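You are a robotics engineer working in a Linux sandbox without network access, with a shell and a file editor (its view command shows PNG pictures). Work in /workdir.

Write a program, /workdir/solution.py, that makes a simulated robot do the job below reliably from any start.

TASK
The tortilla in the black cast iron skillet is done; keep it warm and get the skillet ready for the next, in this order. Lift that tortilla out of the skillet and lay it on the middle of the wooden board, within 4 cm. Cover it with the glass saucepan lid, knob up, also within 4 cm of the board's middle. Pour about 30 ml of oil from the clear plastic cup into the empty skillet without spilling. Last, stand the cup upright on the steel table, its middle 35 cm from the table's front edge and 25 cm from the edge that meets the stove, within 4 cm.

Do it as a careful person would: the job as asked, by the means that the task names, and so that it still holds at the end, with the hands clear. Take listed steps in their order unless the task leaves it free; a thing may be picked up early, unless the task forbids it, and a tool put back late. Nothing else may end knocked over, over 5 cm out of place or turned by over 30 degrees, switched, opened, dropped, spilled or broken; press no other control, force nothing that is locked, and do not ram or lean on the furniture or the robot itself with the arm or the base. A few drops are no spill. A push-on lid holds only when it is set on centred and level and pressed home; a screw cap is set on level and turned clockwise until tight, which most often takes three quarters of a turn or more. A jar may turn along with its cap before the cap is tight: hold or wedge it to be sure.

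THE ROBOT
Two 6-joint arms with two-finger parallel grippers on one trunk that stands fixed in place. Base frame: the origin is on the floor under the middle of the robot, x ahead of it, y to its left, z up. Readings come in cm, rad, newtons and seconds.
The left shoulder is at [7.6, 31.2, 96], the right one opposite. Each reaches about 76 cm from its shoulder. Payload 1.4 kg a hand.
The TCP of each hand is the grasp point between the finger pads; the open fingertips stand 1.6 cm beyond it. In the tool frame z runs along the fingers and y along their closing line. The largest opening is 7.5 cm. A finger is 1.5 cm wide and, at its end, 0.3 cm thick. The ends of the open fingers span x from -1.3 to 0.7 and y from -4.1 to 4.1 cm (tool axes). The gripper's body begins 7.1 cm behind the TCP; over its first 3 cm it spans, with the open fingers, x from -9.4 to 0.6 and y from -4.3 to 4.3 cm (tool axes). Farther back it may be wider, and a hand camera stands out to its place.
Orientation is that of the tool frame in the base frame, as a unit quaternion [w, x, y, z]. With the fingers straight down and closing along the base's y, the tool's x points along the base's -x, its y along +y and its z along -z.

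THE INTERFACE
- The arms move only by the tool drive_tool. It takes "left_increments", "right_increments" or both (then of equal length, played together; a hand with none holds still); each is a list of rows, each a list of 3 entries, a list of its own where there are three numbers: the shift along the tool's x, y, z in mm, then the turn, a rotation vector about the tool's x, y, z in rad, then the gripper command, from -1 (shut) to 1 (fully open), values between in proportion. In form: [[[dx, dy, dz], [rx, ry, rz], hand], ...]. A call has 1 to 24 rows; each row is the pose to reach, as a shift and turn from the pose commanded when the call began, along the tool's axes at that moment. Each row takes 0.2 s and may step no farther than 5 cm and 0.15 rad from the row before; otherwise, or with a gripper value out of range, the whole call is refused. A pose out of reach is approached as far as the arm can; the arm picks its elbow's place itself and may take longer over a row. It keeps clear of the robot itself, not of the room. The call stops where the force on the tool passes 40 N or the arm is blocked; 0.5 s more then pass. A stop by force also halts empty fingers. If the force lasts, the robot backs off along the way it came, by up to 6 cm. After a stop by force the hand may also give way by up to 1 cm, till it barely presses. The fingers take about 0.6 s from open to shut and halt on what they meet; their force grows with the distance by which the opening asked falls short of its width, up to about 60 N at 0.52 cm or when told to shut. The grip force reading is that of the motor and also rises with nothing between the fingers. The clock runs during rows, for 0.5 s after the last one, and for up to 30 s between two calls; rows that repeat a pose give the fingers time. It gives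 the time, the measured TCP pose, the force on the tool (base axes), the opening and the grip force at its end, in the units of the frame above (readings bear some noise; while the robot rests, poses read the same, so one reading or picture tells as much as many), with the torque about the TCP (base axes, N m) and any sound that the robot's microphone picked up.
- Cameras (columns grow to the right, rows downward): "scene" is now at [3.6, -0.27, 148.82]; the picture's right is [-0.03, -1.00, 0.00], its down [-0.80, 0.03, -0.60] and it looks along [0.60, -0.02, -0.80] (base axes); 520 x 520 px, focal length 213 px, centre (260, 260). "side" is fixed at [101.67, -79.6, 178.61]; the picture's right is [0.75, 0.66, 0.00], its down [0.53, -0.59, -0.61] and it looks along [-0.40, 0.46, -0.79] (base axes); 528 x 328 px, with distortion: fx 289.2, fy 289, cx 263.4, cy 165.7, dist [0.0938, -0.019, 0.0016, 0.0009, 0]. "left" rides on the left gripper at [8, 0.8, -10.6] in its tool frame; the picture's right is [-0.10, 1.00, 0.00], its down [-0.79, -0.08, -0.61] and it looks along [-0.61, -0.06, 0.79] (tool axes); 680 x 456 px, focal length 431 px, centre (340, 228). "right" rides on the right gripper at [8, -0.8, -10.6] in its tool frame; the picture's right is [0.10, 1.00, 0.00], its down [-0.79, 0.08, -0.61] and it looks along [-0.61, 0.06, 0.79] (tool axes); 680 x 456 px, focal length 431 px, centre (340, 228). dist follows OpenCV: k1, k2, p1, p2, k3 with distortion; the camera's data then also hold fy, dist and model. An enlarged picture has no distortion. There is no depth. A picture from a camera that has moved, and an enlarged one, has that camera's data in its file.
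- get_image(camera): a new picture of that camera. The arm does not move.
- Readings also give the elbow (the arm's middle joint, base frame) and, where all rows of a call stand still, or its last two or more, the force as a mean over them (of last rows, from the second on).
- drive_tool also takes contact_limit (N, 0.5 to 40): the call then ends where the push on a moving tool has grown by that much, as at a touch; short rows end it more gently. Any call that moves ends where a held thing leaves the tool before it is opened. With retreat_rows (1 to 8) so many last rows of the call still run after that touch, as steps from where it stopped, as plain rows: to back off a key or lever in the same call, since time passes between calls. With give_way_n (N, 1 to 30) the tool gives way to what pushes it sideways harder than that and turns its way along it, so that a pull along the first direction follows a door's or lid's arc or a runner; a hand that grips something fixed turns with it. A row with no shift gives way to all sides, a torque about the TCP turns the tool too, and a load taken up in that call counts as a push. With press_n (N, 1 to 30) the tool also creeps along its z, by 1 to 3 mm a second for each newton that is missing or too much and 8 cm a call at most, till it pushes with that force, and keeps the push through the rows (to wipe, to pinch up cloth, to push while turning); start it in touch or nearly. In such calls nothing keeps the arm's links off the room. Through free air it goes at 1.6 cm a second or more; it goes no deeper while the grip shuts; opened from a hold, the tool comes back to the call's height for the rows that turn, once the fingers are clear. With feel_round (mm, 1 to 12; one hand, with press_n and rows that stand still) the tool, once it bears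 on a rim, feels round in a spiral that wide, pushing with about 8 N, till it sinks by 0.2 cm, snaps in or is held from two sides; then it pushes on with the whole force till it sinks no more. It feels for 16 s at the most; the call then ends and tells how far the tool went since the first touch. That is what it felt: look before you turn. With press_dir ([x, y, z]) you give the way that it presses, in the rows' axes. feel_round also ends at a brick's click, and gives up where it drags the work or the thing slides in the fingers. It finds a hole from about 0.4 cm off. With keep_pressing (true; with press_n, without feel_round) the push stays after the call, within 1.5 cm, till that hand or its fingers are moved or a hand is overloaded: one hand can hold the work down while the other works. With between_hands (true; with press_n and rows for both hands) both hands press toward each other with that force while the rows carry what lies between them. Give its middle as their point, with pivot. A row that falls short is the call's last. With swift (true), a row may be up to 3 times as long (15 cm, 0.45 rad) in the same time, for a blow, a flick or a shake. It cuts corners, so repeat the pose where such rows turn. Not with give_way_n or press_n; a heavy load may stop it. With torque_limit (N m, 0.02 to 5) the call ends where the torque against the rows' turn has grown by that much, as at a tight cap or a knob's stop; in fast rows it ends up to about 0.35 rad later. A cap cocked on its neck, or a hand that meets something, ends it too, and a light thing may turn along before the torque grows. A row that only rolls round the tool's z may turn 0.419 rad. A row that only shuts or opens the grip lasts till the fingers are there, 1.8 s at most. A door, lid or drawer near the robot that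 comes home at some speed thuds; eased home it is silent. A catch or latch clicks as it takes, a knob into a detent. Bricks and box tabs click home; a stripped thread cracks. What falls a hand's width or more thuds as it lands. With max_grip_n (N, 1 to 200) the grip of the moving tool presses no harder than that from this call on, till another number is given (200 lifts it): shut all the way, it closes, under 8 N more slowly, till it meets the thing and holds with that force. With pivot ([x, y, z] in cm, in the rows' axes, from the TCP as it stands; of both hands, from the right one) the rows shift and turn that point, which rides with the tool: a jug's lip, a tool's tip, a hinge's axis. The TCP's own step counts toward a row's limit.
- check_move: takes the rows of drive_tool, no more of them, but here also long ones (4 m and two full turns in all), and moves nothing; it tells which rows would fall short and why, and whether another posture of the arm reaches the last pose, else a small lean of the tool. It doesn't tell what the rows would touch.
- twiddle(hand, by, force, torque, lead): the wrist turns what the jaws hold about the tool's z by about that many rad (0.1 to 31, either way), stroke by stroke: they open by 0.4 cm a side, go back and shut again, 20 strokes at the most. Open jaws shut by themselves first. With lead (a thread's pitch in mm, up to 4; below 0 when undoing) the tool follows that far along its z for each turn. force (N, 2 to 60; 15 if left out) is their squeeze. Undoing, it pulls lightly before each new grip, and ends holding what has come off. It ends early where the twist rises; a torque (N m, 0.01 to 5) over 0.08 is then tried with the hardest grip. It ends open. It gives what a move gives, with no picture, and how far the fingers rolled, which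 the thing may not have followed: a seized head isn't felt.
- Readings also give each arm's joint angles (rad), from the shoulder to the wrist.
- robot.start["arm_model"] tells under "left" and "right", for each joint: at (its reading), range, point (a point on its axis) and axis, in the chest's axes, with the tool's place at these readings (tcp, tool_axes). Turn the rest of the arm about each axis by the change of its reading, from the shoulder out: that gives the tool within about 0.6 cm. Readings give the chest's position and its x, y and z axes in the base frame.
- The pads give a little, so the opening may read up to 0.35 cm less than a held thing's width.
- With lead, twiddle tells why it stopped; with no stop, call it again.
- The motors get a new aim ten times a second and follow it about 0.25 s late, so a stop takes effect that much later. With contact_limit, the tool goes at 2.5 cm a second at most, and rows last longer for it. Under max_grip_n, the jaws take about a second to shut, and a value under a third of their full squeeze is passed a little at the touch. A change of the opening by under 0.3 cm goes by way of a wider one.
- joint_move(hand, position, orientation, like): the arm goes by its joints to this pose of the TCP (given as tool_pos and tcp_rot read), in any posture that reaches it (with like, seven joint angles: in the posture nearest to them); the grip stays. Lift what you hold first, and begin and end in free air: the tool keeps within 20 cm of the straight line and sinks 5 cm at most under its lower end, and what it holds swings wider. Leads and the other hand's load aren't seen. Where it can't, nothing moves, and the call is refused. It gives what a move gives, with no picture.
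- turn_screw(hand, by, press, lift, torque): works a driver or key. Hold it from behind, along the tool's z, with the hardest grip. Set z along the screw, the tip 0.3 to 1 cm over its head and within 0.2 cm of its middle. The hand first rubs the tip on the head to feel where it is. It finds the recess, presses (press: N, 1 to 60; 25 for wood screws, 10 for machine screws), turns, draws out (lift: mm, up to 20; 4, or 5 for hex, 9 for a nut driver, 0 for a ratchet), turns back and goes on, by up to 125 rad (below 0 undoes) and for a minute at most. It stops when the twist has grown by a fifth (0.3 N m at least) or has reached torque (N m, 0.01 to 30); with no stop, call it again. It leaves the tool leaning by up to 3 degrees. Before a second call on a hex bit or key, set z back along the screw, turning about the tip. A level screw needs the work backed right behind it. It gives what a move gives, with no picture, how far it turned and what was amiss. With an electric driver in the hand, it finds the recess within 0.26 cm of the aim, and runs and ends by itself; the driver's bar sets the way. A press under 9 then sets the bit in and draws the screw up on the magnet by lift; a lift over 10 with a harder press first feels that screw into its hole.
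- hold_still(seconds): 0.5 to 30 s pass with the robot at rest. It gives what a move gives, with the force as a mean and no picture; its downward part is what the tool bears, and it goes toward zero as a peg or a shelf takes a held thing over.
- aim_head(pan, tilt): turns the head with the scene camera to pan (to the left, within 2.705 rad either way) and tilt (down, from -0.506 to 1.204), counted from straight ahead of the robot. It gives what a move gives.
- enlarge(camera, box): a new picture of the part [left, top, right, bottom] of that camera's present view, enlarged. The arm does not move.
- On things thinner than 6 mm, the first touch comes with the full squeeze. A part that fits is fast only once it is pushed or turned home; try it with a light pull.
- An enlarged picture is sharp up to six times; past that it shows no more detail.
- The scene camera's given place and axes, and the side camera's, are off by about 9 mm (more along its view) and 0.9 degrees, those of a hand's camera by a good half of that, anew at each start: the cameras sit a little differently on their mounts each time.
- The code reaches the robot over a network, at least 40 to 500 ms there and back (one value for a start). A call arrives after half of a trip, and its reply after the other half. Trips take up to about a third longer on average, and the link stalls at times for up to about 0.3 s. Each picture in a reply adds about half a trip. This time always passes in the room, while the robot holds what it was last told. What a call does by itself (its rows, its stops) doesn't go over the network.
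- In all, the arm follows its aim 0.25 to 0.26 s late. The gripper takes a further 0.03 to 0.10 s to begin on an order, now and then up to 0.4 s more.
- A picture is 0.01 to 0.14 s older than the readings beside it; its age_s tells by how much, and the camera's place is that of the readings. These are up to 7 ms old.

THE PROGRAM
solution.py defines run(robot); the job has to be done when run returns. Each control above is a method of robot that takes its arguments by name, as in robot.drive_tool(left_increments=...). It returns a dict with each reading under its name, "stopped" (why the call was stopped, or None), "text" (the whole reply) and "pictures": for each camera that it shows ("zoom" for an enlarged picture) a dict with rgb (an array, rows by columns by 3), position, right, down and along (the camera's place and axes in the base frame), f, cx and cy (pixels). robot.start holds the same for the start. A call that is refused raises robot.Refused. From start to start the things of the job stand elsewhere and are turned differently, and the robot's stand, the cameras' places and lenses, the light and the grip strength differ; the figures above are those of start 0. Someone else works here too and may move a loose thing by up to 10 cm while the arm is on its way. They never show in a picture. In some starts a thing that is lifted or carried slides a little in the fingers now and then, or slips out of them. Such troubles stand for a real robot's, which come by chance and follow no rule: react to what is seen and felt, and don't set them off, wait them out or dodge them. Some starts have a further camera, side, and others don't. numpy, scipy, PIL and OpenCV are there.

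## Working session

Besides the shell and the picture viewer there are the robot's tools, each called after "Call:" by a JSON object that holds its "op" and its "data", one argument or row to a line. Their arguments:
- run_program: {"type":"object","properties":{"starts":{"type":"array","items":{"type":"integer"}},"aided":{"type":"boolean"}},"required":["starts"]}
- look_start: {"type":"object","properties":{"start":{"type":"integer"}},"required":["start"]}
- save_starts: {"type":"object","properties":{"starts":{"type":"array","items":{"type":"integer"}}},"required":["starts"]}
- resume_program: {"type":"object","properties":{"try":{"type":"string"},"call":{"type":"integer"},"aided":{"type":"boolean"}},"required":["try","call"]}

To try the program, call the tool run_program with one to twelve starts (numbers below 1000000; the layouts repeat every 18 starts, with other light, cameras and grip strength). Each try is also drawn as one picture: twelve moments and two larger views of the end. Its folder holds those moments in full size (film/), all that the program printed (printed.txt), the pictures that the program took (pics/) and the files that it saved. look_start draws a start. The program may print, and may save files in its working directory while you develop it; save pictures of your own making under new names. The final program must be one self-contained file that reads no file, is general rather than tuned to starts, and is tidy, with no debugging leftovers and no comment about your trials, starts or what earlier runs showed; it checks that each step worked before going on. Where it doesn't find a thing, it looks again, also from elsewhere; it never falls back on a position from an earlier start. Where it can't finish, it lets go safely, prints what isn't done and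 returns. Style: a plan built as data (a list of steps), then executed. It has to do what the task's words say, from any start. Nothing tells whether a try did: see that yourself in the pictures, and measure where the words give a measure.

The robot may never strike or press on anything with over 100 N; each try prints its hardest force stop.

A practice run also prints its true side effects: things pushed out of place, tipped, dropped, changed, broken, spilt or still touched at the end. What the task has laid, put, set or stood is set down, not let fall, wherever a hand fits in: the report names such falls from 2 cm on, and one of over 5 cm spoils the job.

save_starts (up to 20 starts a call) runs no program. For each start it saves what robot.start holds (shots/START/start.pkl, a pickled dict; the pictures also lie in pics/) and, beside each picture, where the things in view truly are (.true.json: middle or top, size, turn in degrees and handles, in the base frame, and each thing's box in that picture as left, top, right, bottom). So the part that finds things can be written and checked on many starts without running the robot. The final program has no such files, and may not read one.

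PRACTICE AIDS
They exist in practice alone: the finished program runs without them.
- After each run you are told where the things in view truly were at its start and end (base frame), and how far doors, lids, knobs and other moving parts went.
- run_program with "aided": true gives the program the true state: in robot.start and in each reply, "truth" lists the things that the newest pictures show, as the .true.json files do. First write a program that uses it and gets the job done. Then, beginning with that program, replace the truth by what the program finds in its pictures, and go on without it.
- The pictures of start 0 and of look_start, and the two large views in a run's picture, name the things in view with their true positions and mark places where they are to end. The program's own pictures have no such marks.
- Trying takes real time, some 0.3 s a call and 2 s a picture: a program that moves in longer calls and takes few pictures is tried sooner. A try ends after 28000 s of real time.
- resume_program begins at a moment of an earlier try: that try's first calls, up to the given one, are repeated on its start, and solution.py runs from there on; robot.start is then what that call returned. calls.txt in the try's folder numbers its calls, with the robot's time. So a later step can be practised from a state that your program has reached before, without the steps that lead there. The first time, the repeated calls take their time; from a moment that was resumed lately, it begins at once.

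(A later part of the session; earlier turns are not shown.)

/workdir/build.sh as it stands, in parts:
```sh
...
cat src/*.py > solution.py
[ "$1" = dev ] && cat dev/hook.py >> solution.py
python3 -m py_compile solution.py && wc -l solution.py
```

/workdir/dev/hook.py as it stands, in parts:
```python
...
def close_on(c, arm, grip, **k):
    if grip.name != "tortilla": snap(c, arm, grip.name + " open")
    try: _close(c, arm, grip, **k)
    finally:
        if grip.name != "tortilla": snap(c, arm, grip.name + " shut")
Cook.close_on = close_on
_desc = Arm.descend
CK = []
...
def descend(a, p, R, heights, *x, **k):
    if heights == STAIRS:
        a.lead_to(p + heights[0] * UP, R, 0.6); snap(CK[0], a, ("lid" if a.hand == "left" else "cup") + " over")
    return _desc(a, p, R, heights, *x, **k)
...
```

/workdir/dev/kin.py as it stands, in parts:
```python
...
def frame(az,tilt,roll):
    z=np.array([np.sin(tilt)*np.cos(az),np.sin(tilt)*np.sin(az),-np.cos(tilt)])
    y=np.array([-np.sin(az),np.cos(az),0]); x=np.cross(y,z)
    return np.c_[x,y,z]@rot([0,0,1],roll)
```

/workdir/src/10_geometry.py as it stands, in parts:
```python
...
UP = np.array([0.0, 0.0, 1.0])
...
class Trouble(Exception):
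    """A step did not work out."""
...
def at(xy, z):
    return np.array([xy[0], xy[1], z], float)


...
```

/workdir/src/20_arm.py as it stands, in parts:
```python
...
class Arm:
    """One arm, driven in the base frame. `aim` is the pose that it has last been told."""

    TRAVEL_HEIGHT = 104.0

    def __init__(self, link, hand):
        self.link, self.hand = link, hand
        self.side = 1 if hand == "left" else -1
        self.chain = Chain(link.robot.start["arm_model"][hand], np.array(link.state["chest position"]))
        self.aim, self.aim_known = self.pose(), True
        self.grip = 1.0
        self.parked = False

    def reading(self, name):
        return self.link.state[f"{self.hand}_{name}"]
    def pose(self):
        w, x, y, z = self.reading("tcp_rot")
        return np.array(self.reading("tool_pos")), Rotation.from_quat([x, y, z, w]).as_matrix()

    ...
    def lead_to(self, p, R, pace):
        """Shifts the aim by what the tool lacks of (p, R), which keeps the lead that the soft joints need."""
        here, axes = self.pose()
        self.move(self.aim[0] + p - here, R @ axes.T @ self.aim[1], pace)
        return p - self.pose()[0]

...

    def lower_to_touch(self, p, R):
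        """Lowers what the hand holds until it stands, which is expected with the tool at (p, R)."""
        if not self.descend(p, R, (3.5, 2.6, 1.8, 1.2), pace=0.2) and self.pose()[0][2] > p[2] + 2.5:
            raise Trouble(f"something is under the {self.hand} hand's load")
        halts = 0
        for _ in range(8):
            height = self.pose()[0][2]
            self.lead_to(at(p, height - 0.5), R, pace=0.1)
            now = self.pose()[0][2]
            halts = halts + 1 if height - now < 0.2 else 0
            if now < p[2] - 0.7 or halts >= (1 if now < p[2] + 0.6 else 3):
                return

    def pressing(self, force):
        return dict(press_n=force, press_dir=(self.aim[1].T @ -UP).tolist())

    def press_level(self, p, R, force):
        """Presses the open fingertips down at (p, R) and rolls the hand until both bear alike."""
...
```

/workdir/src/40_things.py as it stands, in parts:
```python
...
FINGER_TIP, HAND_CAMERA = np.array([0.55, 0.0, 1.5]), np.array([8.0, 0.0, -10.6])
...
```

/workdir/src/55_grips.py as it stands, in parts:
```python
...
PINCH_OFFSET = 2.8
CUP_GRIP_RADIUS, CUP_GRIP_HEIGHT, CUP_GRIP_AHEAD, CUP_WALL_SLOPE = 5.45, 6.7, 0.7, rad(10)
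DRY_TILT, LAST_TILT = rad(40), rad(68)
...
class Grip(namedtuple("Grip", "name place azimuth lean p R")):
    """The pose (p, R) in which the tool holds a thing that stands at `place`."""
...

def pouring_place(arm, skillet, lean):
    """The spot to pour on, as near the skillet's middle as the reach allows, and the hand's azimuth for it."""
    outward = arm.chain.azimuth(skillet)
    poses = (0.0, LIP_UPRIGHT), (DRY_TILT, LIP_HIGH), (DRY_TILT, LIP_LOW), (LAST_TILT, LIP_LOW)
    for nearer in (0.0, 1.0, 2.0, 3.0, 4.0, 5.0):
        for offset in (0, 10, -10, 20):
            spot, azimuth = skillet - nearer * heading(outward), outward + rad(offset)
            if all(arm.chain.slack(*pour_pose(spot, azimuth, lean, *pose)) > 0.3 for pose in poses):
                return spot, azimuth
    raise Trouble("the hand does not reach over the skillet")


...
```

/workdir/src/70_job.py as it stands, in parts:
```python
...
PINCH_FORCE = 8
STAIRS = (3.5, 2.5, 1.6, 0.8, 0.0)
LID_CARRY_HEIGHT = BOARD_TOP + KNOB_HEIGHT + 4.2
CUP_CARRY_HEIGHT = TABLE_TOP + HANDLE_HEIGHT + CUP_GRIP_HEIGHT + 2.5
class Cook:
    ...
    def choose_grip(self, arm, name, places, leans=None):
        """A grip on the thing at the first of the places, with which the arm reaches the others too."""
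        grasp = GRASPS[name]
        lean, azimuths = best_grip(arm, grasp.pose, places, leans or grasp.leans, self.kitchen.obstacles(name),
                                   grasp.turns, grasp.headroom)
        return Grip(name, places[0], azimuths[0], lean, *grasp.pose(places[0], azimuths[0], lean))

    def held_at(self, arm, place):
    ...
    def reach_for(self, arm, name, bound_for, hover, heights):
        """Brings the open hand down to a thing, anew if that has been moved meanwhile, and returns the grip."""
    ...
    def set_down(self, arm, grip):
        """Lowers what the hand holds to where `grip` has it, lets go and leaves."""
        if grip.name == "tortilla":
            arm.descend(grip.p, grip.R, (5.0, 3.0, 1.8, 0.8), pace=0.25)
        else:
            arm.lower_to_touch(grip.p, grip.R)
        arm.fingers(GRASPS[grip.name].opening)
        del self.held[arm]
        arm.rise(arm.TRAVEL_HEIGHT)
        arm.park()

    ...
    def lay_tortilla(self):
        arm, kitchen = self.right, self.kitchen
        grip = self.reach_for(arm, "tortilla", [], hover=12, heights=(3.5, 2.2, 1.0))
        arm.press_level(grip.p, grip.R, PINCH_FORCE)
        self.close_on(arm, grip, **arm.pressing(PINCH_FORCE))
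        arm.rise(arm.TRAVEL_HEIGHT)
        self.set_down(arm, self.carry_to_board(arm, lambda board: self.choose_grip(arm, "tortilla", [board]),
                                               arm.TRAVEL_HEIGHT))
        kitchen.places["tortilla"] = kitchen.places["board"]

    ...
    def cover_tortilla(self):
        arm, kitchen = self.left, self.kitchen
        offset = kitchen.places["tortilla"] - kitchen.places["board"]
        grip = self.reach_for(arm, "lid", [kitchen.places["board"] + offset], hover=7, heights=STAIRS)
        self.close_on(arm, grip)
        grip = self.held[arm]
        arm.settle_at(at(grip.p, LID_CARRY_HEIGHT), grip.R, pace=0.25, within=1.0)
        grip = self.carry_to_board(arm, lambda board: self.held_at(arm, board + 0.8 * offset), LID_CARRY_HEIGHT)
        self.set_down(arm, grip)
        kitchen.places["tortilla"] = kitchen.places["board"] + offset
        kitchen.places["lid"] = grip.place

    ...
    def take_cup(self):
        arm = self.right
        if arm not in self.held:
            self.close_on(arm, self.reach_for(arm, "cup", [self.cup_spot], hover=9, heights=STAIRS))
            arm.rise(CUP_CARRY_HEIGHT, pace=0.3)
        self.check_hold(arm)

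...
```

View /workdir/pics/a.png

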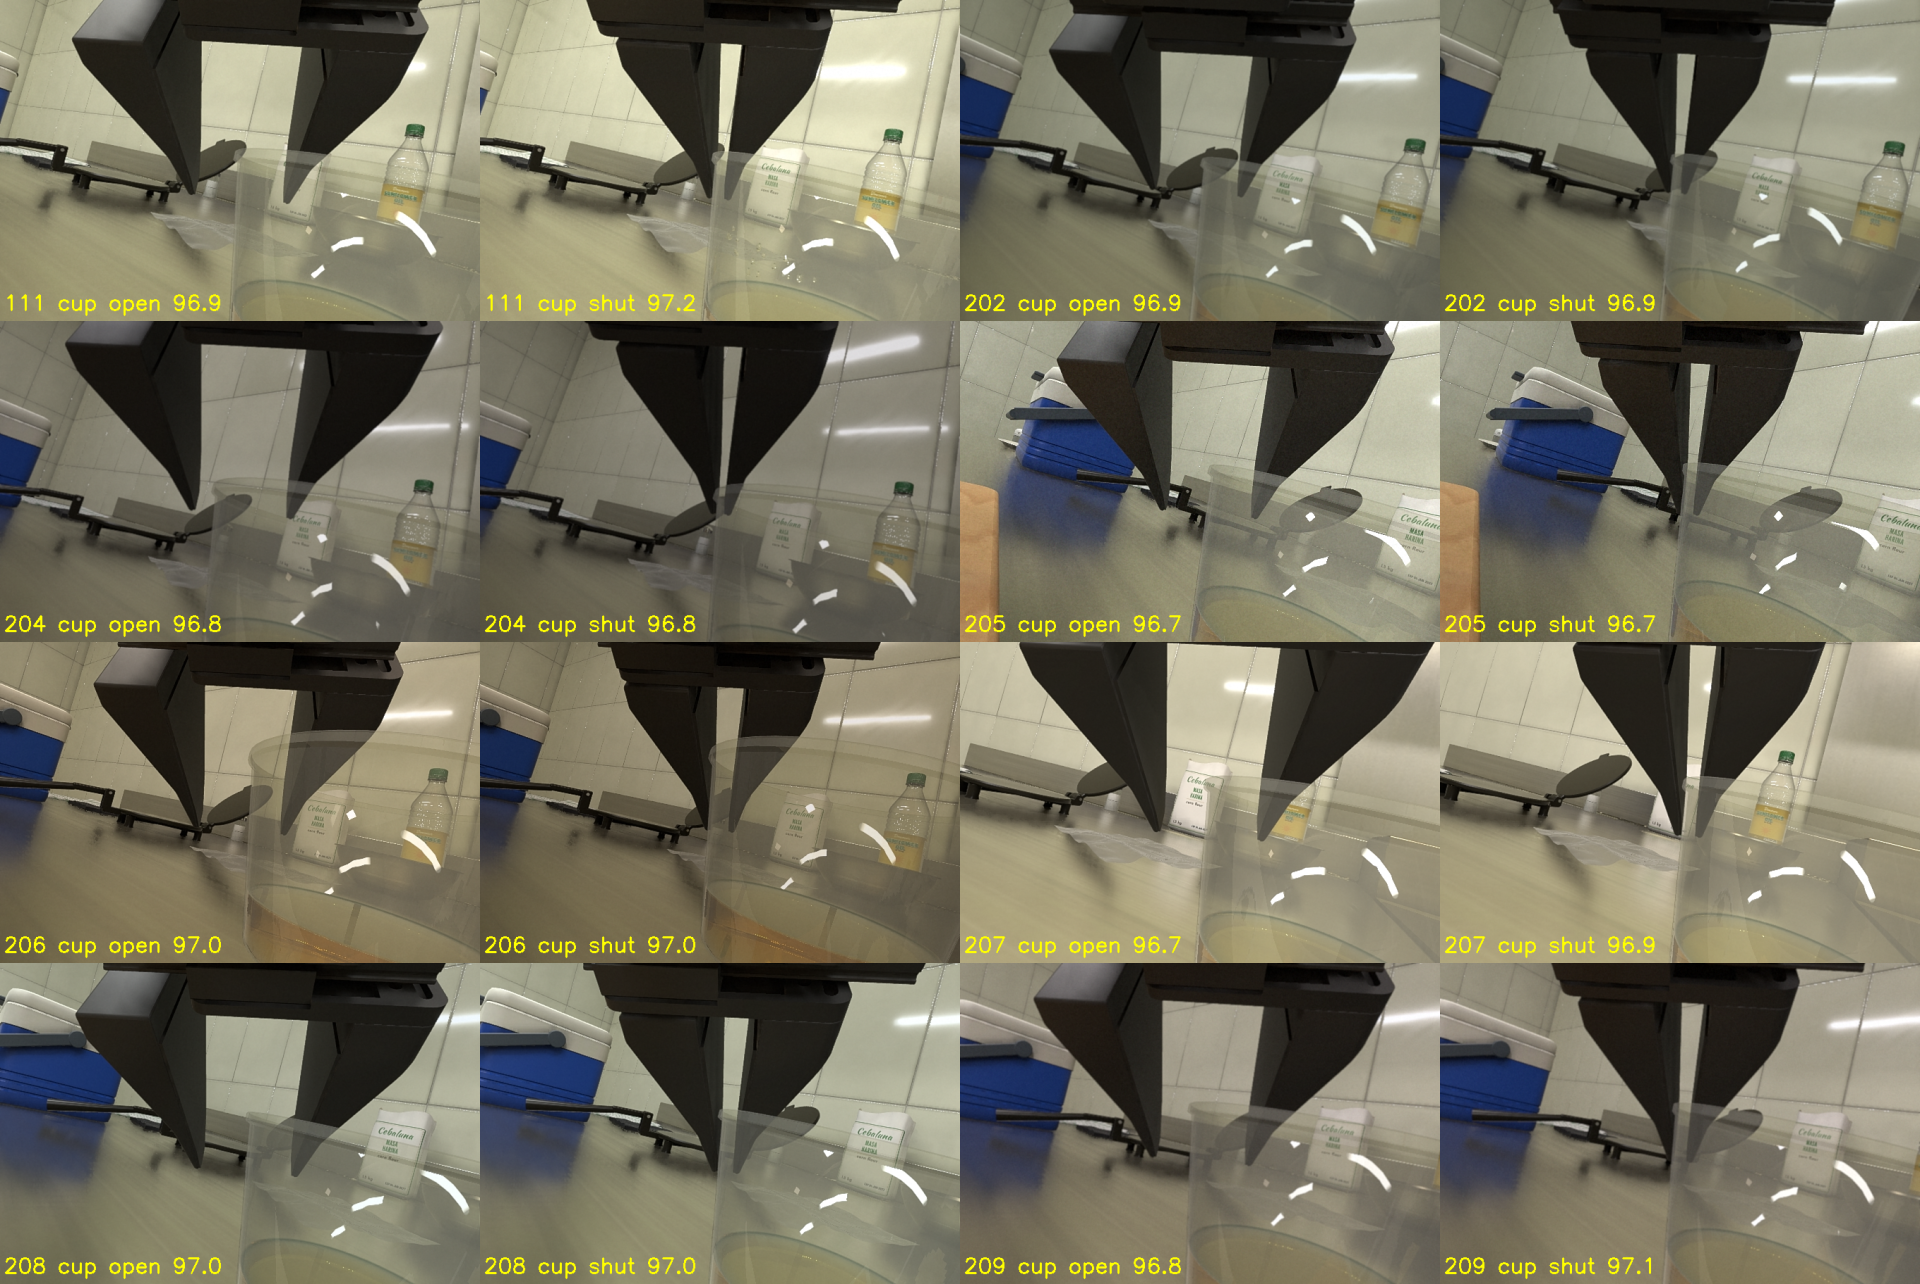

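```bash
cd /workdir && grep -h "spot \[" runs/020*/log.txt runs/018*/log.txt | cut -c1-40 | paste - - - -; for r in runs/020* runs/018*; do grep "see.* cup" $r/log.txt | tail -1; done; python3 - <<'EOF'
def sub(path, old, new, count=1):
    s = open(path).read()
    assert old in s, (path, old)
    open(path, 'w').write(s.replace(old, new, count))
s=open('src/20_arm.py').read()
a=s.index("    def lower_to_touch"); b=s.index("    def pressing")
s=s[:a]+'''    def feel_down(self, p, R):
        """Goes down by small steps until the tool halts on something, which is expected at about (p, R)."""
        halts = 0
        for _ in range(11):
            height = self.pose()[0][2]
            self.lead_to(at(p, height - 0.5), R, pace=0.1)
            now = self.pose()[0][2]
            halts = halts + 1 if height - now < 0.2 else 0
            if now < p[2] - 1.1 or halts >= (2 if now < p[2] + 0.6 else 3):
                return

'''+s[b:]
s=s.replace("        self.parked = False\n\n    def reading","        self.reads_high = 0.0\n        self.parked = False\n\n    def reading")
s=s.replace('''    """One arm, driven in the base frame. `aim` is the pose that it has last been told."""''','''    """One arm, driven in the base frame.

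    `aim` is the pose that it has last been told, `reads_high` how far its readings lie above the true tool.
    """''')
open('src/20_arm.py','w').write(s)
sub('src/70_job.py','''        return Grip(name, places[0], azimuths[0], lean, *grasp.pose(places[0], azimuths[0], lean))
''','''        p, R = grasp.pose(places[0], azimuths[0], lean)
        return Grip(name, places[0], azimuths[0], lean, p + arm.reads_high * UP, R)
''')
sub('src/70_job.py','''        else:
            arm.lower_to_touch(grip.p, grip.R)
''','''        elif arm.descend(grip.p, grip.R, (3.5, 2.6, 1.8), pace=0.2) or arm.pose()[0][2] < grip.p[2] + 3.0:
            arm.feel_down(grip.p, grip.R)
        else:
            raise Trouble(f"something is under the {grip.name}")
''')
sub('src/70_job.py','''        arm.press_level(grip.p, grip.R, PINCH_FORCE)
''','''        arm.press_level(grip.p, grip.R, PINCH_FORCE)
        p, R = arm.pose()
        arm.reads_high = float(np.clip((p + R @ FINGER_TIP - grip.place)[2], -1.2, 1.2))
''')
sub('src/70_job.py','''hover=7, heights=STAIRS)
''','''hover=7, heights=(4.0, 3.0, 2.0))
        arm.feel_down(grip.p, grip.R)
''')
sub('src/70_job.py','''            self.close_on(arm, self.reach_for(arm, "cup", [self.cup_spot], hover=9, heights=STAIRS))
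''','''            grip = self.reach_for(arm, "cup", [self.cup_spot], hover=9, heights=(4.0, 3.0, 2.0, 1.0, 0.0))
            self.close_on(arm, grip)
''')
sub('src/70_job.py','STAIRS = (3.5, 2.5, 1.6, 0.8, 0.0)\n','')
sub('src/70_job.py','pouring_place(arm, skillet, lean)','pouring_place(arm, skillet + arm.reads_high * UP, lean)')
sub('src/55_grips.py','5.45, 6.7, 0.7','5.45, 6.3, 0.7')
h=open('dev/hook.py').read()
h=h[:h.index("_desc = Arm.descend")]
open('dev/hook.py','w').write(h)
EOF
grep -n "CUP_CARRY" src/*.py; ./build.sh dev
```

```text
   spot [ 64.65 -14.85  90.  ] handle 18	   spot [ 65.38 -14.81  90.  ] handle 30	   spot [64.71 -6.86 90.  ] handle 4.0 2	   spot [65.24 -5.22 90.  ] handle 283.0
   spot [70.33 -9.14 90.  ] handle 255.0	   spot [ 65.16 -15.09  90.  ] handle 27	   spot [65.02 -4.61 90.  ] handle 298.0	   spot [65.76 -4.99 90.  ] handle 267.0
   spot [ 64.56 -14.79  90.  ] handle 18	   spot [69.86 -9.9  90.  ] handle 318.0	   spot [65.01 -4.3  90.  ] handle 348.0	   spot [ 65.48 -14.5   90.  ] handle 18
   spot [ 65.29 -14.79  90.  ] handle 30	   spot [70.13 -9.81 90.  ] handle 318.0		
   see 220 cup True 0.77 [ 65.12 -13.29  90.  ] [0.02 0.31]
   see 196 cup True 0.74 [ 66.4  -14.52  90.  ] [-0.3  -0.22]
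   see 364 cup True 0.78 [64.86 -7.06 90.  ] [ 0.16 -0.86]
   see 207 cup True 0.76 [65.84 -3.42 90.  ] [-0.66 -0.22]
   see 218 cup True 0.73 [70.33 -8.33 90.  ] [-0.17  0.57]
   see 200 cup True 0.71 [ 66.28 -14.77  90.  ] [-0.42 -0.27]
   see 214 cup True 0.75 [65.03 -3.77 90.  ] [-0.47  0.33]
   see 205 cup True 0.70 [66.34 -3.94 90.  ] [ 0.24 -0.34]
   see 215 cup True 0.76 [ 65.47 -14.06  90.  ] [-0.03  0.34]
   see 202 cup True 0.79 [69.96 -8.81 90.  ] [-0.54 -0.01]
   see 197 cup True 0.81 [65.06 -2.56 90.  ] [0.26 0.84]
   see 203 cup True 0.75 [ 64.96 -13.94  90.  ] [0.06 0.16]
   see 31 cup True 0.83 [ 73.3  -23.65  90.  ] [-0.3  -0.15]
   see 201 cup True 0.76 [70.21 -8.01 90.  ] [-0.49 -0.01]
src/70_job.py:12:CUP_CARRY_HEIGHT = TABLE_TOP + HANDLE_HEIGHT + CUP_GRIP_HEIGHT + 2.5
src/70_job.py:114:                    height = CUP_CARRY_HEIGHT if grip.name == "cup" else arm.TRAVEL_HEIGHT
src/70_job.py:202:            arm.rise(CUP_CARRY_HEIGHT, pace=0.3)
src/70_job.py:259:        arm.move(*arm.raised(grip.p, grip.R, CUP_CARRY_HEIGHT), pace=0.3)
1255 solution.py
```

Call:
{"op": "run_program", "data": {
  "starts": [202,204,210,211,212,213,214,215,216,217],
  "aided": true
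}}

```text
start 202: the program ran to its end; ended at 420 s after 253 calls; force stops 0; side effects: spilled 5 ml or g; something was spilt; picture: runs/021_start202/film.png
truly, at the start (base frame, cm): tortilla middle [57.8, -50.6, 90.6], its own corners [[61.6, -56.5, 90.6], [63.6, -46.8, 90.6], [53.9, -44.6, 90.6], [51.9, -54.4, 90.6]], 100% lying open; board top [42.3, -16.4, 92.2], turned -80.0 degrees; saucepan lid middle [42.7, 22.6, 92.9], turned -170.0 degrees; deli cup middle [73.6, -23.5, 93.8], turned 88.0 degrees; cast iron skillet middle [61.1, -56.2, 93.4], turned -56.0 degrees; middle drawer middle [46.9, 38.2, 75.4], slid to 0.0 (shut 0.0, open 38.0); hot plate knob middle [48.2, -54.0, 80.0], turned to 180.0 degrees (shut 0.0, open 180.0); cooler handle middle [60.7, 49.5, 100.0], turned to 112.0 degrees (shut 112.0, open 0.0); wooden board middle [42.3, -16.4, 91.1], turned -80.0 degrees; offset spatula middle [42.0, 64.9, 91.4], turned -90.0 degrees; cooler lid middle [70.3, 49.5, 107.8], turned to -0.0 degrees (shut 0.0, open 108.0)
truly, at the end (base frame, cm): tortilla middle [41.8, -15.9, 92.3], its own corners [[48.6, -17.5, 92.3], [43.3, -9.2, 92.3], [34.9, -14.3, 92.3], [40.2, -22.7, 92.3]], 100% lying open; board top [42.3, -16.4, 92.2], turned -80.0 degrees; saucepan lid middle [41.5, -17.3, 95.3], turned 150.0 degrees; deli cup middle [66.5, -13.0, 93.8], turned 55.0 degrees; cast iron skillet middle [61.1, -56.2, 93.4], turned -56.0 degrees; offset spatula middle [42.0, 64.9, 91.4], turned -90.0 degrees; hot plate knob middle [48.2, -54.0, 80.0], turned to 180.0 degrees (shut 0.0, open 180.0); cooler handle middle [60.7, 49.5, 100.0], turned to 112.0 degrees (shut 112.0, open 0.0); middle drawer middle [46.9, 38.2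, 75.4], slid to 0.0 (shut 0.0, open 38.0); wooden board middle [42.3, -16.4, 91.1], turned -80.0 degrees
truly, parts that move: middle drawer slides from 0 (shut) to 380 (open) mm: 0 at the start, 0 to 0 on the way, 0 at the end; hot plate knob turns from 0 (shut) to 180 (open) degrees: 180 at the start, 180 to 180 on the way, 180 at the end; cooler handle turns from 112 (shut) to 0 (open) degrees: 112 at the start, 112 to 112 on the way, 112 at the end; cooler lid turns from 0 (shut) to 108 (open) degrees: -0 at the start, -0 to -0 on the way, -0 at the end; right drawer slides from 0 (shut) to 380 (open) mm: 0 at the start, 0 to 0 on the way, 0 at the end; press lever turns from 0 (shut) to 183 (open) degrees: 183 at the start, 183 to 183 on the way, 183 at the end
!! 129 drive_tool stopped in row 24 (right hand): the held thing left the tool; the commanded pose is now the measured one []
Trouble: the right arm was stopped: stopped in row 24 (right hand): the held thing left the tool; the commanded pose is now the measured one.
FAILED pour_oil False 131 t=248
Done, with about 34 ml of oil in the skillet.

start 204: the program ran to its end; ended at 380 s after 269 calls; force stops 0; side effects: none; picture: runs/021_start204/film.png
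truly, at the start (base frame, cm): tortilla middle [64.2, -40.0, 90.6], its own corners [[71.3, -39.9, 90.6], [64.1, -33.1, 90.6], [57.2, -40.2, 90.6], [64.4, -47.0, 90.6]], 100% lying open; board top [44.0, -8.0, 92.2], turned -90.0 degrees; saucepan lid middle [51.1, 27.5, 92.9], turned -93.0 degrees; deli cup middle [74.2, -20.5, 93.8], turned -9.0 degrees; cast iron skillet middle [70.8, -40.1, 93.4], turned 2.0 degrees; steel table top [70.0, 48.1, 90.0], turned -90.0 degrees; hot plate knob middle [48.2, -44.0, 80.0], turned to 180.0 degrees (shut 0.0, open 180.0); wooden board middle [44.0, -8.0, 91.1], turned -90.0 degrees; middle drawer middle [46.9, 48.2, 75.4], slid to 0.0 (shut 0.0, open 38.0); cooler handle middle [60.7, 59.5, 100.0], turned to 112.0 degrees (shut 112.0, open 0.0); offset spatula middle [42.0, 74.9, 91.4], turned -90.0 degrees; right drawer middle [46.9, 0.9, 75.4], slid to 0.0 (shut 0.0, open 38.0)
truly, at the end (base frame, cm): tortilla middle [42.2, -6.3, 92.3], its own corners [[47.3, -1.5, 92.3], [37.5, -1.3, 92.3], [37.1, -11.1, 92.5], [47.0, -11.4, 92.3]], 100% lying open; board top [44.0, -8.0, 92.2], turned -90.0 degrees; saucepan lid middle [43.8, -4.8, 95.3], turned -135.0 degrees; deli cup middle [64.4, -5.9, 93.8], turned 26.0 degrees; cast iron skillet middle [70.8, -40.1, 93.4], turned 3.0 degrees; steel table top [70.0, 48.1, 90.0], turned -90.0 degrees; middle drawer middle [46.9, 48.2, 75.4], slid to 0.0 (shut 0.0, open 38.0); hot plate knob middle [48.2, -44.0, 80.0], turned to 180.0 degrees (shut 0.0, open 180.0); cooler handle middle [60.7, 59.5, 100.0], turned to 112.0 degrees (shut 112.0, open 0.0); offset spatula middle [42.0, 74.9, 91.4], turned -90.0 degrees
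truly, parts that move: hot plate knob turns from 0 (shut) to 180 (open) degrees: 180 at the start, 180 to 180 on the way, 180 at the end; middle drawer slides from 0 (shut) to 380 (open) mm: 0 at the start, 0 to 0 on the way, 0 at the end; cooler handle turns from 112 (shut) to 0 (open) degrees: 112 at the start, 112 to 112 on the way, 112 at the end; right drawer slides from 0 (shut) to 380 (open) mm: 0 at the start, 0 to 0 on the way, 0 at the end; press lever turns from 0 (shut) to 183 (open) degrees: 183 at the start, 183 to 183 on the way, 183 at the end; cooler lid turns from 0 (shut) to 108 (open) degrees: -0 at the start, -0 to -0 on the way, -0 at the end
!! 139 drive_tool None ['right hand out of reach, approached as far as the arm can: row 2 (row 2: the arm is stretc']
FAILED tortilla_is_covered False 257 t=374
Done, with about 33 ml of oil in the skillet.

start 210: the program ran to its end; ended at 299 s after 217 calls; force stops 0; side effects: none; picture: runs/021_start210/film.png
truly, at the start (base frame, cm): tortilla middle [63.5, -43.5, 90.6], its own corners [[56.5, -44.4, 90.6], [64.3, -50.4, 90.6], [70.5, -42.7, 90.6], [62.7, -36.6, 90.6]], 100% lying open; board top [44.0, -8.0, 92.2], turned -90.0 degrees; saucepan lid middle [39.1, 26.0, 92.9], turned -179.0 degrees; deli cup middle [70.4, -14.7, 93.8], turned 18.0 degrees; cast iron skillet middle [57.0, -44.0, 93.4], turned -172.0 degrees; steel table top [70.0, 48.1, 90.0], turned -90.0 degrees; hot plate knob middle [48.2, -44.0, 80.0], turned to 180.0 degrees (shut 0.0, open 180.0); wooden board middle [44.0, -8.0, 91.1], turned -90.0 degrees; middle drawer middle [46.9, 48.2, 75.4], slid to 0.0 (shut 0.0, open 38.0); cooler handle middle [60.7, 59.5, 100.0], turned to 112.0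 degrees (shut 112.0, open 0.0); offset spatula middle [42.0, 74.9, 91.4], turned -90.0 degrees; right drawer middle [46.9, 0.9, 75.4], slid to 0.0 (shut 0.0, open 38.0)
truly, at the end (base frame, cm): tortilla middle [43.1, -8.6, 92.3], its own corners [[39.3, -14.5, 92.3], [48.9, -12.3, 92.3], [46.9, -2.6, 92.3], [37.2, -4.8, 92.3]], 100% lying open; board top [44.0, -8.0, 92.2], turned -90.0 degrees; saucepan lid middle [44.8, -8.4, 95.3], turned 143.0 degrees; deli cup middle [65.4, -3.3, 93.8], turned 53.0 degrees; cast iron skillet middle [57.0, -44.0, 93.4], turned -172.0 degrees; steel table top [70.0, 48.1, 90.0], turned -90.0 degrees; hot plate knob middle [48.2, -44.0, 80.0], turned to 180.0 degrees (shut 0.0, open 180.0); middle drawer middle [46.9, 48.2, 75.4], slid to 0.0 (shut 0.0, open 38.0); offset spatula middle [42.0, 74.9, 91.4], turned -90.0 degrees; cooler handle middle [60.7, 59.5, 100.0], turned to 112.0 degrees (shut 112.0, open 0.0)
truly, parts that move: hot plate knob turns from 0 (shut) to 180 (open) degrees: 180 at the start, 180 to 180 on the way, 180 at the end; middle drawer slides from 0 (shut) to 380 (open) mm: 0 at the start, 0 to 0 on the way, 0 at the end; cooler handle turns from 112 (shut) to 0 (open) degrees: 112 at the start, 112 to 112 on the way, 112 at the end; right drawer slides from 0 (shut) to 380 (open) mm: 0 at the start, 0 to 0 on the way, 0 at the end; press lever turns from 0 (shut) to 183 (open) degrees: 183 at the start, 183 to 183 on the way, 183 at the end; cooler lid turns from 0 (shut) to 108 (open) degrees: -0 at the start, -0 to -0 on the way, -0 at the end
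Done, with about 31 ml of oil in the skillet.

start 211: the program ran to its end; ended at 305 s after 229 calls; force stops 0; side effects: none; picture: runs/021_start211/film.png
truly, at the start (base frame, cm): tortilla middle [55.7, -41.3, 90.6], its own corners [[62.7, -41.9, 90.6], [56.3, -34.4, 90.6], [48.7, -40.7, 90.6], [55.1, -48.3, 90.6]], 100% lying open; board top [44.0, -8.0, 92.2], turned -90.0 degrees; saucepan lid middle [42.8, 24.4, 92.9], turned -127.0 degrees; deli cup middle [68.5, -15.0, 93.8], turned 0.0 degrees; cast iron skillet middle [62.2, -42.2, 93.4], turned -4.0 degrees; hot plate knob middle [48.2, -44.0, 80.0], turned to 180.0 degrees (shut 0.0, open 180.0); wooden board middle [44.0, -8.0, 91.1], turned -90.0 degrees; middle drawer middle [46.9, 48.2, 75.4], slid to 0.0 (shut 0.0, open 38.0); cooler handle middle [60.7, 59.5, 100.0], turned to 112.0 degrees (shut 112.0, open 0.0); offset spatula middle [42.0, 74.9, 91.4], turned -90.0 degrees; right drawer middle [46.9, 0.9, 75.4], slid to 0.0 (shut 0.0, open 38.0)
truly, at the end (base frame, cm): tortilla middle [43.6, -8.1, 92.3], its own corners [[49.4, -4.1, 92.3], [39.7, -2.4, 92.3], [37.8, -12.1, 92.3], [47.6, -13.9, 92.3]], 100% lying open; board top [44.0, -8.0, 92.2], turned -90.0 degrees; saucepan lid middle [44.4, -7.8, 95.3], turned -163.0 degrees; deli cup middle [66.1, -4.2, 93.8], turned 29.0 degrees; cast iron skillet middle [62.2, -42.2, 93.4], turned -4.0 degrees; steel table top [70.0, 48.1, 90.0], turned -90.0 degrees; hot plate knob middle [48.2, -44.0, 80.0], turned to 180.0 degrees (shut 0.0, open 180.0); middle drawer middle [46.9, 48.2, 75.4], slid to 0.0 (shut 0.0, open 38.0); cooler handle middle [60.7, 59.5, 100.0], turned to 112.0 degrees (shut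 112.0, open 0.0)
truly, parts that move: hot plate knob turns from 0 (shut) to 180 (open) degrees: 180 at the start, 180 to 180 on the way, 180 at the end; middle drawer slides from 0 (shut) to 380 (open) mm: 0 at the start, 0 to 0 on the way, 0 at the end; cooler handle turns from 112 (shut) to 0 (open) degrees: 112 at the start, 112 to 112 on the way, 112 at the end; right drawer slides from 0 (shut) to 380 (open) mm: 0 at the start, 0 to 0 on the way, 0 at the end; press lever turns from 0 (shut) to 183 (open) degrees: 183 at the start, 183 to 183 on the way, 183 at the end; cooler lid turns from 0 (shut) to 108 (open) degrees: -0 at the start, -0 to -0 on the way, -0 at the end
Done, with about 32 ml of oil in the skillet.

start 212: the program ran to its end; ended at 299 s after 233 calls; force stops 0; side effects: none; picture: runs/021_start212/film.png
truly, at the start (base frame, cm): tortilla middle [54.7, -51.6, 90.6], its own corners [[59.5, -56.7, 90.6], [59.8, -46.9, 90.6], [49.9, -46.4, 90.6], [49.6, -56.3, 90.6]], 100% lying open; board top [44.0, -18.0, 92.2], turned -90.0 degrees; saucepan lid middle [43.9, 17.2, 92.9], turned -92.0 degrees; deli cup middle [76.9, -29.7, 93.8], turned -17.0 degrees; cast iron skillet middle [59.0, -56.6, 93.4], turned -46.0 degrees; middle drawer middle [46.9, 38.2, 75.4], slid to 0.0 (shut 0.0, open 38.0); hot plate knob middle [48.2, -54.0, 80.0], turned to 180.0 degrees (shut 0.0, open 180.0); cooler handle middle [60.7, 49.5, 100.0], turned to 112.0 degrees (shut 112.0, open 0.0); wooden board middle [44.0, -18.0, 91.1], turned -90.0 degrees; offset spatula middle [42.0, 64.9, 91.4], turned -90.0 degrees; cooler lid middle [70.3, 49.5, 107.8], turned to -0.0 degrees (shut 0.0, open 108.0)
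truly, at the end (base frame, cm): tortilla middle [43.7, -17.5, 92.3], its own corners [[50.8, -17.7, 92.3], [44.0, -10.6, 92.3], [36.7, -17.3, 92.3], [43.5, -24.5, 92.3]], 100% lying open; board top [44.0, -18.0, 92.2], turned -90.0 degrees; saucepan lid middle [44.1, -17.7, 95.3], turned -125.0 degrees; deli cup middle [65.4, -14.8, 93.8], turned -39.0 degrees; cast iron skillet middle [59.0, -56.6, 93.4], turned -46.0 degrees; steel table top [70.0, 38.1, 90.0], turned -90.0 degrees; offset spatula middle [42.0, 64.9, 91.4], turned -90.0 degrees; hot plate knob middle [48.2, -54.0, 80.0], turned to 180.0 degrees (shut 0.0, open 180.0); cooler handle middle [60.7, 49.5, 100.0], turned to 112.0 degrees (shut 112.0, open 0.0); middle drawer middle [46.9, 38.2, 75.4], slid to 0.0 (shut 0.0, open 38.0); wooden board middle [44.0, -18.0, 91.1], turned -90.0 degrees
truly, parts that move: middle drawer slides from 0 (shut) to 380 (open) mm: 0 at the start, 0 to 0 on the way, 0 at the end; hot plate knob turns from 0 (shut) to 180 (open) degrees: 180 at the start, 180 to 180 on the way, 180 at the end; cooler handle turns from 112 (shut) to 0 (open) degrees: 112 at the start, 112 to 112 on the way, 112 at the end; cooler lid turns from 0 (shut) to 108 (open) degrees: -0 at the start, -0 to -0 on the way, -0 at the end; right drawer slides from 0 (shut) to 380 (open) mm: 0 at the start, 0 to 0 on the way, 0 at the end; press lever turns from 0 (shut) to 183 (open) degrees: 183 at the start, 183 to 183 on the way, 183 at the end
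!! 129 drive_tool None ['right hand out of reach, approached as far as the arm can: row 3 (row 3: the arm is stretc']
Done, with about 32 ml of oil in the skillet.

start 213: the program ran to its end; ended at 315 s after 230 calls; force stops 0; side effects: none; picture: runs/021_start213/film.png
truly, at the start (base frame, cm): tortilla middle [57.8, -40.6, 90.6], its own corners [[64.8, -40.8, 90.6], [57.9, -33.7, 90.6], [50.7, -40.5, 90.6], [57.6, -47.6, 90.6]], 100% lying open; board top [44.0, -8.0, 92.2], turned -90.0 degrees; saucepan lid middle [44.0, 21.0, 92.9], turned -90.0 degrees; deli cup middle [65.0, -15.0, 93.8], turned -90.0 degrees; cast iron skillet middle [64.3, -41.0, 93.4], turned 0.0 degrees; steel table top [70.0, 48.1, 90.0], turned -90.0 degrees; hot plate knob middle [48.2, -44.0, 80.0], turned to 180.0 degrees (shut 0.0, open 180.0); wooden board middle [44.0, -8.0, 91.1], turned -90.0 degrees; middle drawer middle [46.9, 48.2, 75.4], slid to 0.0 (shut 0.0, open 38.0); cooler handle middle [60.7, 59.5, 100.0], turned to 112.0 degrees (shut 112.0, open 0.0); offset spatula middle [42.0, 74.9, 91.4], turned -90.0 degrees; right drawer middle [46.9, 0.9, 75.4], slid to 0.0 (shut 0.0, open 38.0)
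truly, at the end (base frame, cm): tortilla middle [42.6, -7.0, 92.3], its own corners [[47.4, -1.8, 92.3], [37.6, -2.3, 92.3], [37.8, -12.2, 92.3], [47.8, -11.7, 92.3]], 100% lying open; board top [44.0, -8.0, 92.2], turned -90.0 degrees; saucepan lid middle [42.7, -7.7, 95.3], turned -122.0 degrees; deli cup middle [66.1, -3.6, 93.8], turned -55.0 degrees; cast iron skillet middle [64.3, -41.0, 93.4], turned 0.0 degrees; steel table top [70.0, 48.1, 90.0], turned -90.0 degrees; hot plate knob middle [48.2, -44.0, 80.0], turned to 180.0 degrees (shut 0.0, open 180.0); offset spatula middle [42.0, 74.9, 91.4], turned -90.0 degrees; middle drawer middle [46.9, 48.2, 75.4], slid to 0.0 (shut 0.0, open 38.0); cooler handle middle [60.7, 59.5, 100.0], turned to 112.0 degrees (shut 112.0, open 0.0)
truly, parts that move: hot plate knob turns from 0 (shut) to 180 (open) degrees: 180 at the start, 180 to 180 on the way, 180 at the end; middle drawer slides from 0 (shut) to 380 (open) mm: 0 at the start, 0 to 0 on the way, 0 at the end; cooler handle turns from 112 (shut) to 0 (open) degrees: 112 at the start, 112 to 112 on the way, 112 at the end; right drawer slides from 0 (shut) to 380 (open) mm: 0 at the start, 0 to 0 on the way, 0 at the end; press lever turns from 0 (shut) to 183 (open) degrees: 183 at the start, 183 to 183 on the way, 183 at the end; cooler lid turns from 0 (shut) to 108 (open) degrees: -0 at the start, -0 to -0 on the way, -0 at the end
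Done, with about 31 ml of oil in the skillet.

start 214: the program ran to its end; ended at 308 s after 232 calls; force stops 0; side effects: none; picture: runs/021_start214/film.png
truly, at the start (base frame, cm): tortilla middle [61.8, -39.8, 90.6], its own corners [[61.8, -46.9, 90.6], [68.7, -39.9, 90.6], [61.8, -32.8, 90.6], [54.8, -39.8, 90.6]], 100% lying open; board top [44.0, -8.0, 92.2], turned -90.0 degrees; saucepan lid middle [48.3, 32.3, 92.9], turned 12.0 degrees; deli cup middle [69.9, -16.5, 93.8], turned -87.0 degrees; cast iron skillet middle [61.6, -46.4, 93.4], turned -89.0 degrees; steel table top [70.0, 48.1, 90.0], turned -90.0 degrees; hot plate knob middle [48.2, -44.0, 80.0], turned to 180.0 degrees (shut 0.0, open 180.0); wooden board middle [44.0, -8.0, 91.1], turned -90.0 degrees; middle drawer middle [46.9, 48.2, 75.4], slid to 0.0 (shut 0.0, open 38.0); cooler handle middle [60.7, 59.5, 100.0], turned to 112.0 degrees (shut 112.0, open 0.0); offset spatula middle [42.0, 74.9, 91.4], turned -90.0 degrees; right drawer middle [46.9, 0.9, 75.4], slid to 0.0 (shut 0.0, open 38.0)
truly, at the end (base frame, cm): tortilla middle [41.6, -7.7, 92.3], its own corners [[46.7, -12.6, 92.3], [46.4, -2.8, 92.3], [36.6, -2.8, 92.3], [36.7, -12.8, 92.3]], 100% lying open; board top [44.0, -8.0, 92.2], turned -90.0 degrees; saucepan lid middle [42.4, -6.7, 95.3], turned -34.0 degrees; deli cup middle [65.2, -4.7, 93.8], turned -71.0 degrees; cast iron skillet middle [61.6, -46.4, 93.4], turned -89.0 degrees; steel table top [70.0, 48.1, 90.0], turned -90.0 degrees; hot plate knob middle [48.2, -44.0, 80.0], turned to 180.0 degrees (shut 0.0, open 180.0); middle drawer middle [46.9, 48.2, 75.4], slid to 0.0 (shut 0.0, open 38.0); offset spatula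 middle [42.0, 74.9, 91.4], turned -90.0 degrees; cooler handle middle [60.7, 59.5, 100.0], turned to 112.0 degrees (shut 112.0, open 0.0)
truly, parts that move: hot plate knob turns from 0 (shut) to 180 (open) degrees: 180 at the start, 180 to 180 on the way, 180 at the end; middle drawer slides from 0 (shut) to 380 (open) mm: 0 at the start, 0 to 0 on the way, 0 at the end; cooler handle turns from 112 (shut) to 0 (open) degrees: 112 at the start, 112 to 112 on the way, 112 at the end; right drawer slides from 0 (shut) to 380 (open) mm: 0 at the start, 0 to 0 on the way, 0 at the end; press lever turns from 0 (shut) to 183 (open) degrees: 183 at the start, 183 to 183 on the way, 183 at the end; cooler lid turns from 0 (shut) to 108 (open) degrees: -0 at the start, -0 to -0 on the way, -0 at the end
Done, with about 33 ml of oil in the skillet.

start 215: the program ran to its end; ended at 296 s after 228 calls; force stops 0; side effects: none; picture: runs/021_start215/film.png
truly, at the start (base frame, cm): tortilla middle [57.8, -40.6, 90.6], its own corners [[64.8, -40.8, 90.6], [57.9, -33.7, 90.6], [50.7, -40.5, 90.6], [57.6, -47.6, 90.6]], 100% lying open; board top [44.0, -8.0, 92.2], turned -90.0 degrees; saucepan lid middle [44.0, 21.0, 92.9], turned -90.0 degrees; deli cup middle [65.0, -15.0, 93.8], turned -90.0 degrees; cast iron skillet middle [64.3, -41.0, 93.4], turned 0.0 degrees; hot plate knob middle [48.2, -44.0, 80.0], turned to 180.0 degrees (shut 0.0, open 180.0); wooden board middle [44.0, -8.0, 91.1], turned -90.0 degrees; middle drawer middle [46.9, 48.2, 75.4], slid to 0.0 (shut 0.0, open 38.0); cooler handle middle [60.7, 59.5, 100.0], turned to 112.0 degrees (shut 112.0, open 0.0); offset spatula middle [42.0, 74.9, 91.4], turned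 -90.0 degrees; right drawer middle [46.9, 0.9, 75.4], slid to 0.0 (shut 0.0, open 38.0)
truly, at the end (base frame, cm): tortilla middle [43.5, -7.5, 92.3], its own corners [[49.2, -3.3, 92.3], [39.4, -2.0, 92.3], [37.8, -11.8, 92.3], [47.7, -13.2, 92.3]], 100% lying open; board top [44.0, -8.0, 92.2], turned -90.0 degrees; saucepan lid middle [43.6, -8.3, 95.3], turned -121.0 degrees; deli cup middle [66.0, -4.3, 93.8], turned -58.0 degrees; cast iron skillet middle [64.3, -41.0, 93.4], turned 0.0 degrees; steel table top [70.0, 48.1, 90.0], turned -90.0 degrees; hot plate knob middle [48.2, -44.0, 80.0], turned to 180.0 degrees (shut 0.0, open 180.0); offset spatula middle [42.0, 74.9, 91.4], turned -90.0 degrees; middle drawer middle [46.9, 48.2, 75.4], slid to 0.0 (shut 0.0, open 38.0); cooler handle middle [60.7, 59.5, 100.0], turned to 112.0 degrees (shut 112.0, open 0.0)
truly, parts that move: hot plate knob turns from 0 (shut) to 180 (open) degrees: 180 at the start, 180 to 180 on the way, 180 at the end; middle drawer slides from 0 (shut) to 380 (open) mm: 0 at the start, 0 to 0 on the way, 0 at the end; cooler handle turns from 112 (shut) to 0 (open) degrees: 112 at the start, 112 to 112 on the way, 112 at the end; right drawer slides from 0 (shut) to 380 (open) mm: 0 at the start, 0 to 0 on the way, 0 at the end; press lever turns from 0 (shut) to 183 (open) degrees: 183 at the start, 183 to 183 on the way, 183 at the end; cooler lid turns from 0 (shut) to 108 (open) degrees: -0 at the start, -0 to -0 on the way, -0 at the end
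Done, with about 32 ml of oil in the skillet.

start 216: the program ran to its end; ended at 331 s after 222 calls; force stops 0; side effects: none; picture: runs/021_start216/film.png
truly, at the start (base frame, cm): tortilla middle [56.0, -42.5, 90.6], its own corners [[59.5, -48.6, 90.6], [62.0, -39.1, 90.6], [52.5, -36.4, 90.6], [49.9, -46.0, 90.6]], 100% lying open; board top [44.0, -8.0, 92.2], turned -90.0 degrees; saucepan lid middle [44.1, 29.1, 92.9], turned 1.0 degrees; deli cup middle [68.1, -8.7, 93.8], turned 8.0 degrees; cast iron skillet middle [59.0, -48.3, 93.4], turned -59.0 degrees; steel table top [70.0, 48.1, 90.0], turned -90.0 degrees; hot plate knob middle [48.2, -44.0, 80.0], turned to 180.0 degrees (shut 0.0, open 180.0); wooden board middle [44.0, -8.0, 91.1], turned -90.0 degrees; middle drawer middle [46.9, 48.2, 75.4], slid to 0.0 (shut 0.0, open 38.0); cooler handle middle [60.7, 59.5, 100.0], turned to 112.0 degrees (shut 112.0, open 0.0); offset spatula middle [42.0, 74.9, 91.4], turned -90.0 degrees; right drawer middle [46.9, 0.9, 75.4], slid to 0.0 (shut 0.0, open 38.0)
truly, at the end (base frame, cm): tortilla middle [43.2, -7.4, 92.3], its own corners [[50.0, -8.9, 92.3], [44.7, -0.6, 92.3], [36.3, -5.8, 92.3], [41.6, -14.2, 92.3]], 100% lying open; board top [44.0, -8.0, 92.2], turned -90.0 degrees; saucepan lid middle [43.5, -8.2, 95.3], turned -42.0 degrees; deli cup middle [65.3, -4.5, 93.8], turned 22.0 degrees; cast iron skillet middle [59.0, -48.3, 93.4], turned -59.0 degrees; steel table top [70.0, 48.1, 90.0], turned -90.0 degrees; hot plate knob middle [48.2, -44.0, 80.0], turned to 180.0 degrees (shut 0.0, open 180.0); offset spatula middle [42.0, 74.9, 91.4], turned -90.0 degrees; middle drawer middle [46.9,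 48.2, 75.4], slid to 0.0 (shut 0.0, open 38.0); cooler handle middle [60.7, 59.5, 100.0], turned to 112.0 degrees (shut 112.0, open 0.0)
truly, parts that move: hot plate knob turns from 0 (shut) to 180 (open) degrees: 180 at the start, 180 to 180 on the way, 180 at the end; middle drawer slides from 0 (shut) to 380 (open) mm: 0 at the start, 0 to 0 on the way, 0 at the end; cooler handle turns from 112 (shut) to 0 (open) degrees: 112 at the start, 112 to 112 on the way, 112 at the end; right drawer slides from 0 (shut) to 380 (open) mm: 0 at the start, 0 to 0 on the way, 0 at the end; press lever turns from 0 (shut) to 183 (open) degrees: 183 at the start, 183 to 183 on the way, 183 at the end; cooler lid turns from 0 (shut) to 108 (open) degrees: -0 at the start, -0 to -0 on the way, -0 at the end
Done, with about 31 ml of oil in the skillet.

start 217: the program ran to its end; ended at 346 s after 233 calls; force stops 0; side effects: none; picture: runs/021_start217/film.png
truly, at the start (base frame, cm): tortilla middle [62.6, -41.2, 90.6], its own corners [[58.1, -46.5, 90.6], [67.9, -45.6, 90.6], [67.2, -35.8, 90.6], [57.3, -36.6, 90.6]], 100% lying open; board top [44.0, -8.0, 92.2], turned -90.0 degrees; saucepan lid middle [37.8, 25.0, 92.9], turned 76.0 degrees; deli cup middle [64.7, -4.2, 93.8], turned -100.0 degrees; cast iron skillet middle [58.2, -46.0, 93.4], turned -129.0 degrees; steel table top [70.0, 48.1, 90.0], turned -90.0 degrees; hot plate knob middle [48.2, -44.0, 80.0], turned to 180.0 degrees (shut 0.0, open 180.0); wooden board middle [44.0, -8.0, 91.1], turned -90.0 degrees; middle drawer middle [46.9, 48.2, 75.4], slid to 0.0 (shut 0.0, open 38.0); cooler handle middle [60.7, 59.5, 100.0], turned to 112.0 degrees (shut 112.0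, open 0.0); offset spatula middle [42.0, 74.9, 91.4], turned -90.0 degrees; right drawer middle [46.9, 0.9, 75.4], slid to 0.0 (shut 0.0, open 38.0)
truly, at the end (base frame, cm): tortilla middle [43.8, -7.1, 92.3], its own corners [[44.7, -14.1, 92.3], [50.6, -6.3, 92.3], [42.9, -0.1, 92.3], [36.8, -8.0, 92.3]], 100% lying open; board top [44.0, -8.0, 92.2], turned -90.0 degrees; saucepan lid middle [44.1, -8.0, 95.3], turned 41.0 degrees; deli cup middle [65.8, -4.6, 93.8], turned -104.0 degrees; cast iron skillet middle [58.2, -46.0, 93.4], turned -129.0 degrees; steel table top [70.0, 48.1, 90.0], turned -90.0 degrees; hot plate knob middle [48.2, -44.0, 80.0], turned to 180.0 degrees (shut 0.0, open 180.0); offset spatula middle [42.0, 74.9, 91.4], turned -90.0 degrees; middle drawer middle [46.9, 48.2, 75.4], slid to 0.0 (shut 0.0, open 38.0); cooler handle middle [60.7, 59.5, 100.0], turned to 112.0 degrees (shut 112.0, open 0.0)
truly, parts that move: hot plate knob turns from 0 (shut) to 180 (open) degrees: 180 at the start, 180 to 180 on the way, 180 at the end; middle drawer slides from 0 (shut) to 380 (open) mm: 0 at the start, 0 to 0 on the way, 0 at the end; cooler handle turns from 112 (shut) to 0 (open) degrees: 112 at the start, 112 to 112 on the way, 112 at the end; right drawer slides from 0 (shut) to 380 (open) mm: 0 at the start, 0 to 0 on the way, 0 at the end; press lever turns from 0 (shut) to 183 (open) degrees: 183 at the start, 183 to 183 on the way, 183 at the end; cooler lid turns from 0 (shut) to 108 (open) degrees: -0 at the start, -0 to -0 on the way, -0 at the end
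!! 54 drive_tool None ["right hand out of reach, approached as far as the arm can: row 2 (row 2: the arm can't tak"]
Done, with about 33 ml of oil in the skillet.
```

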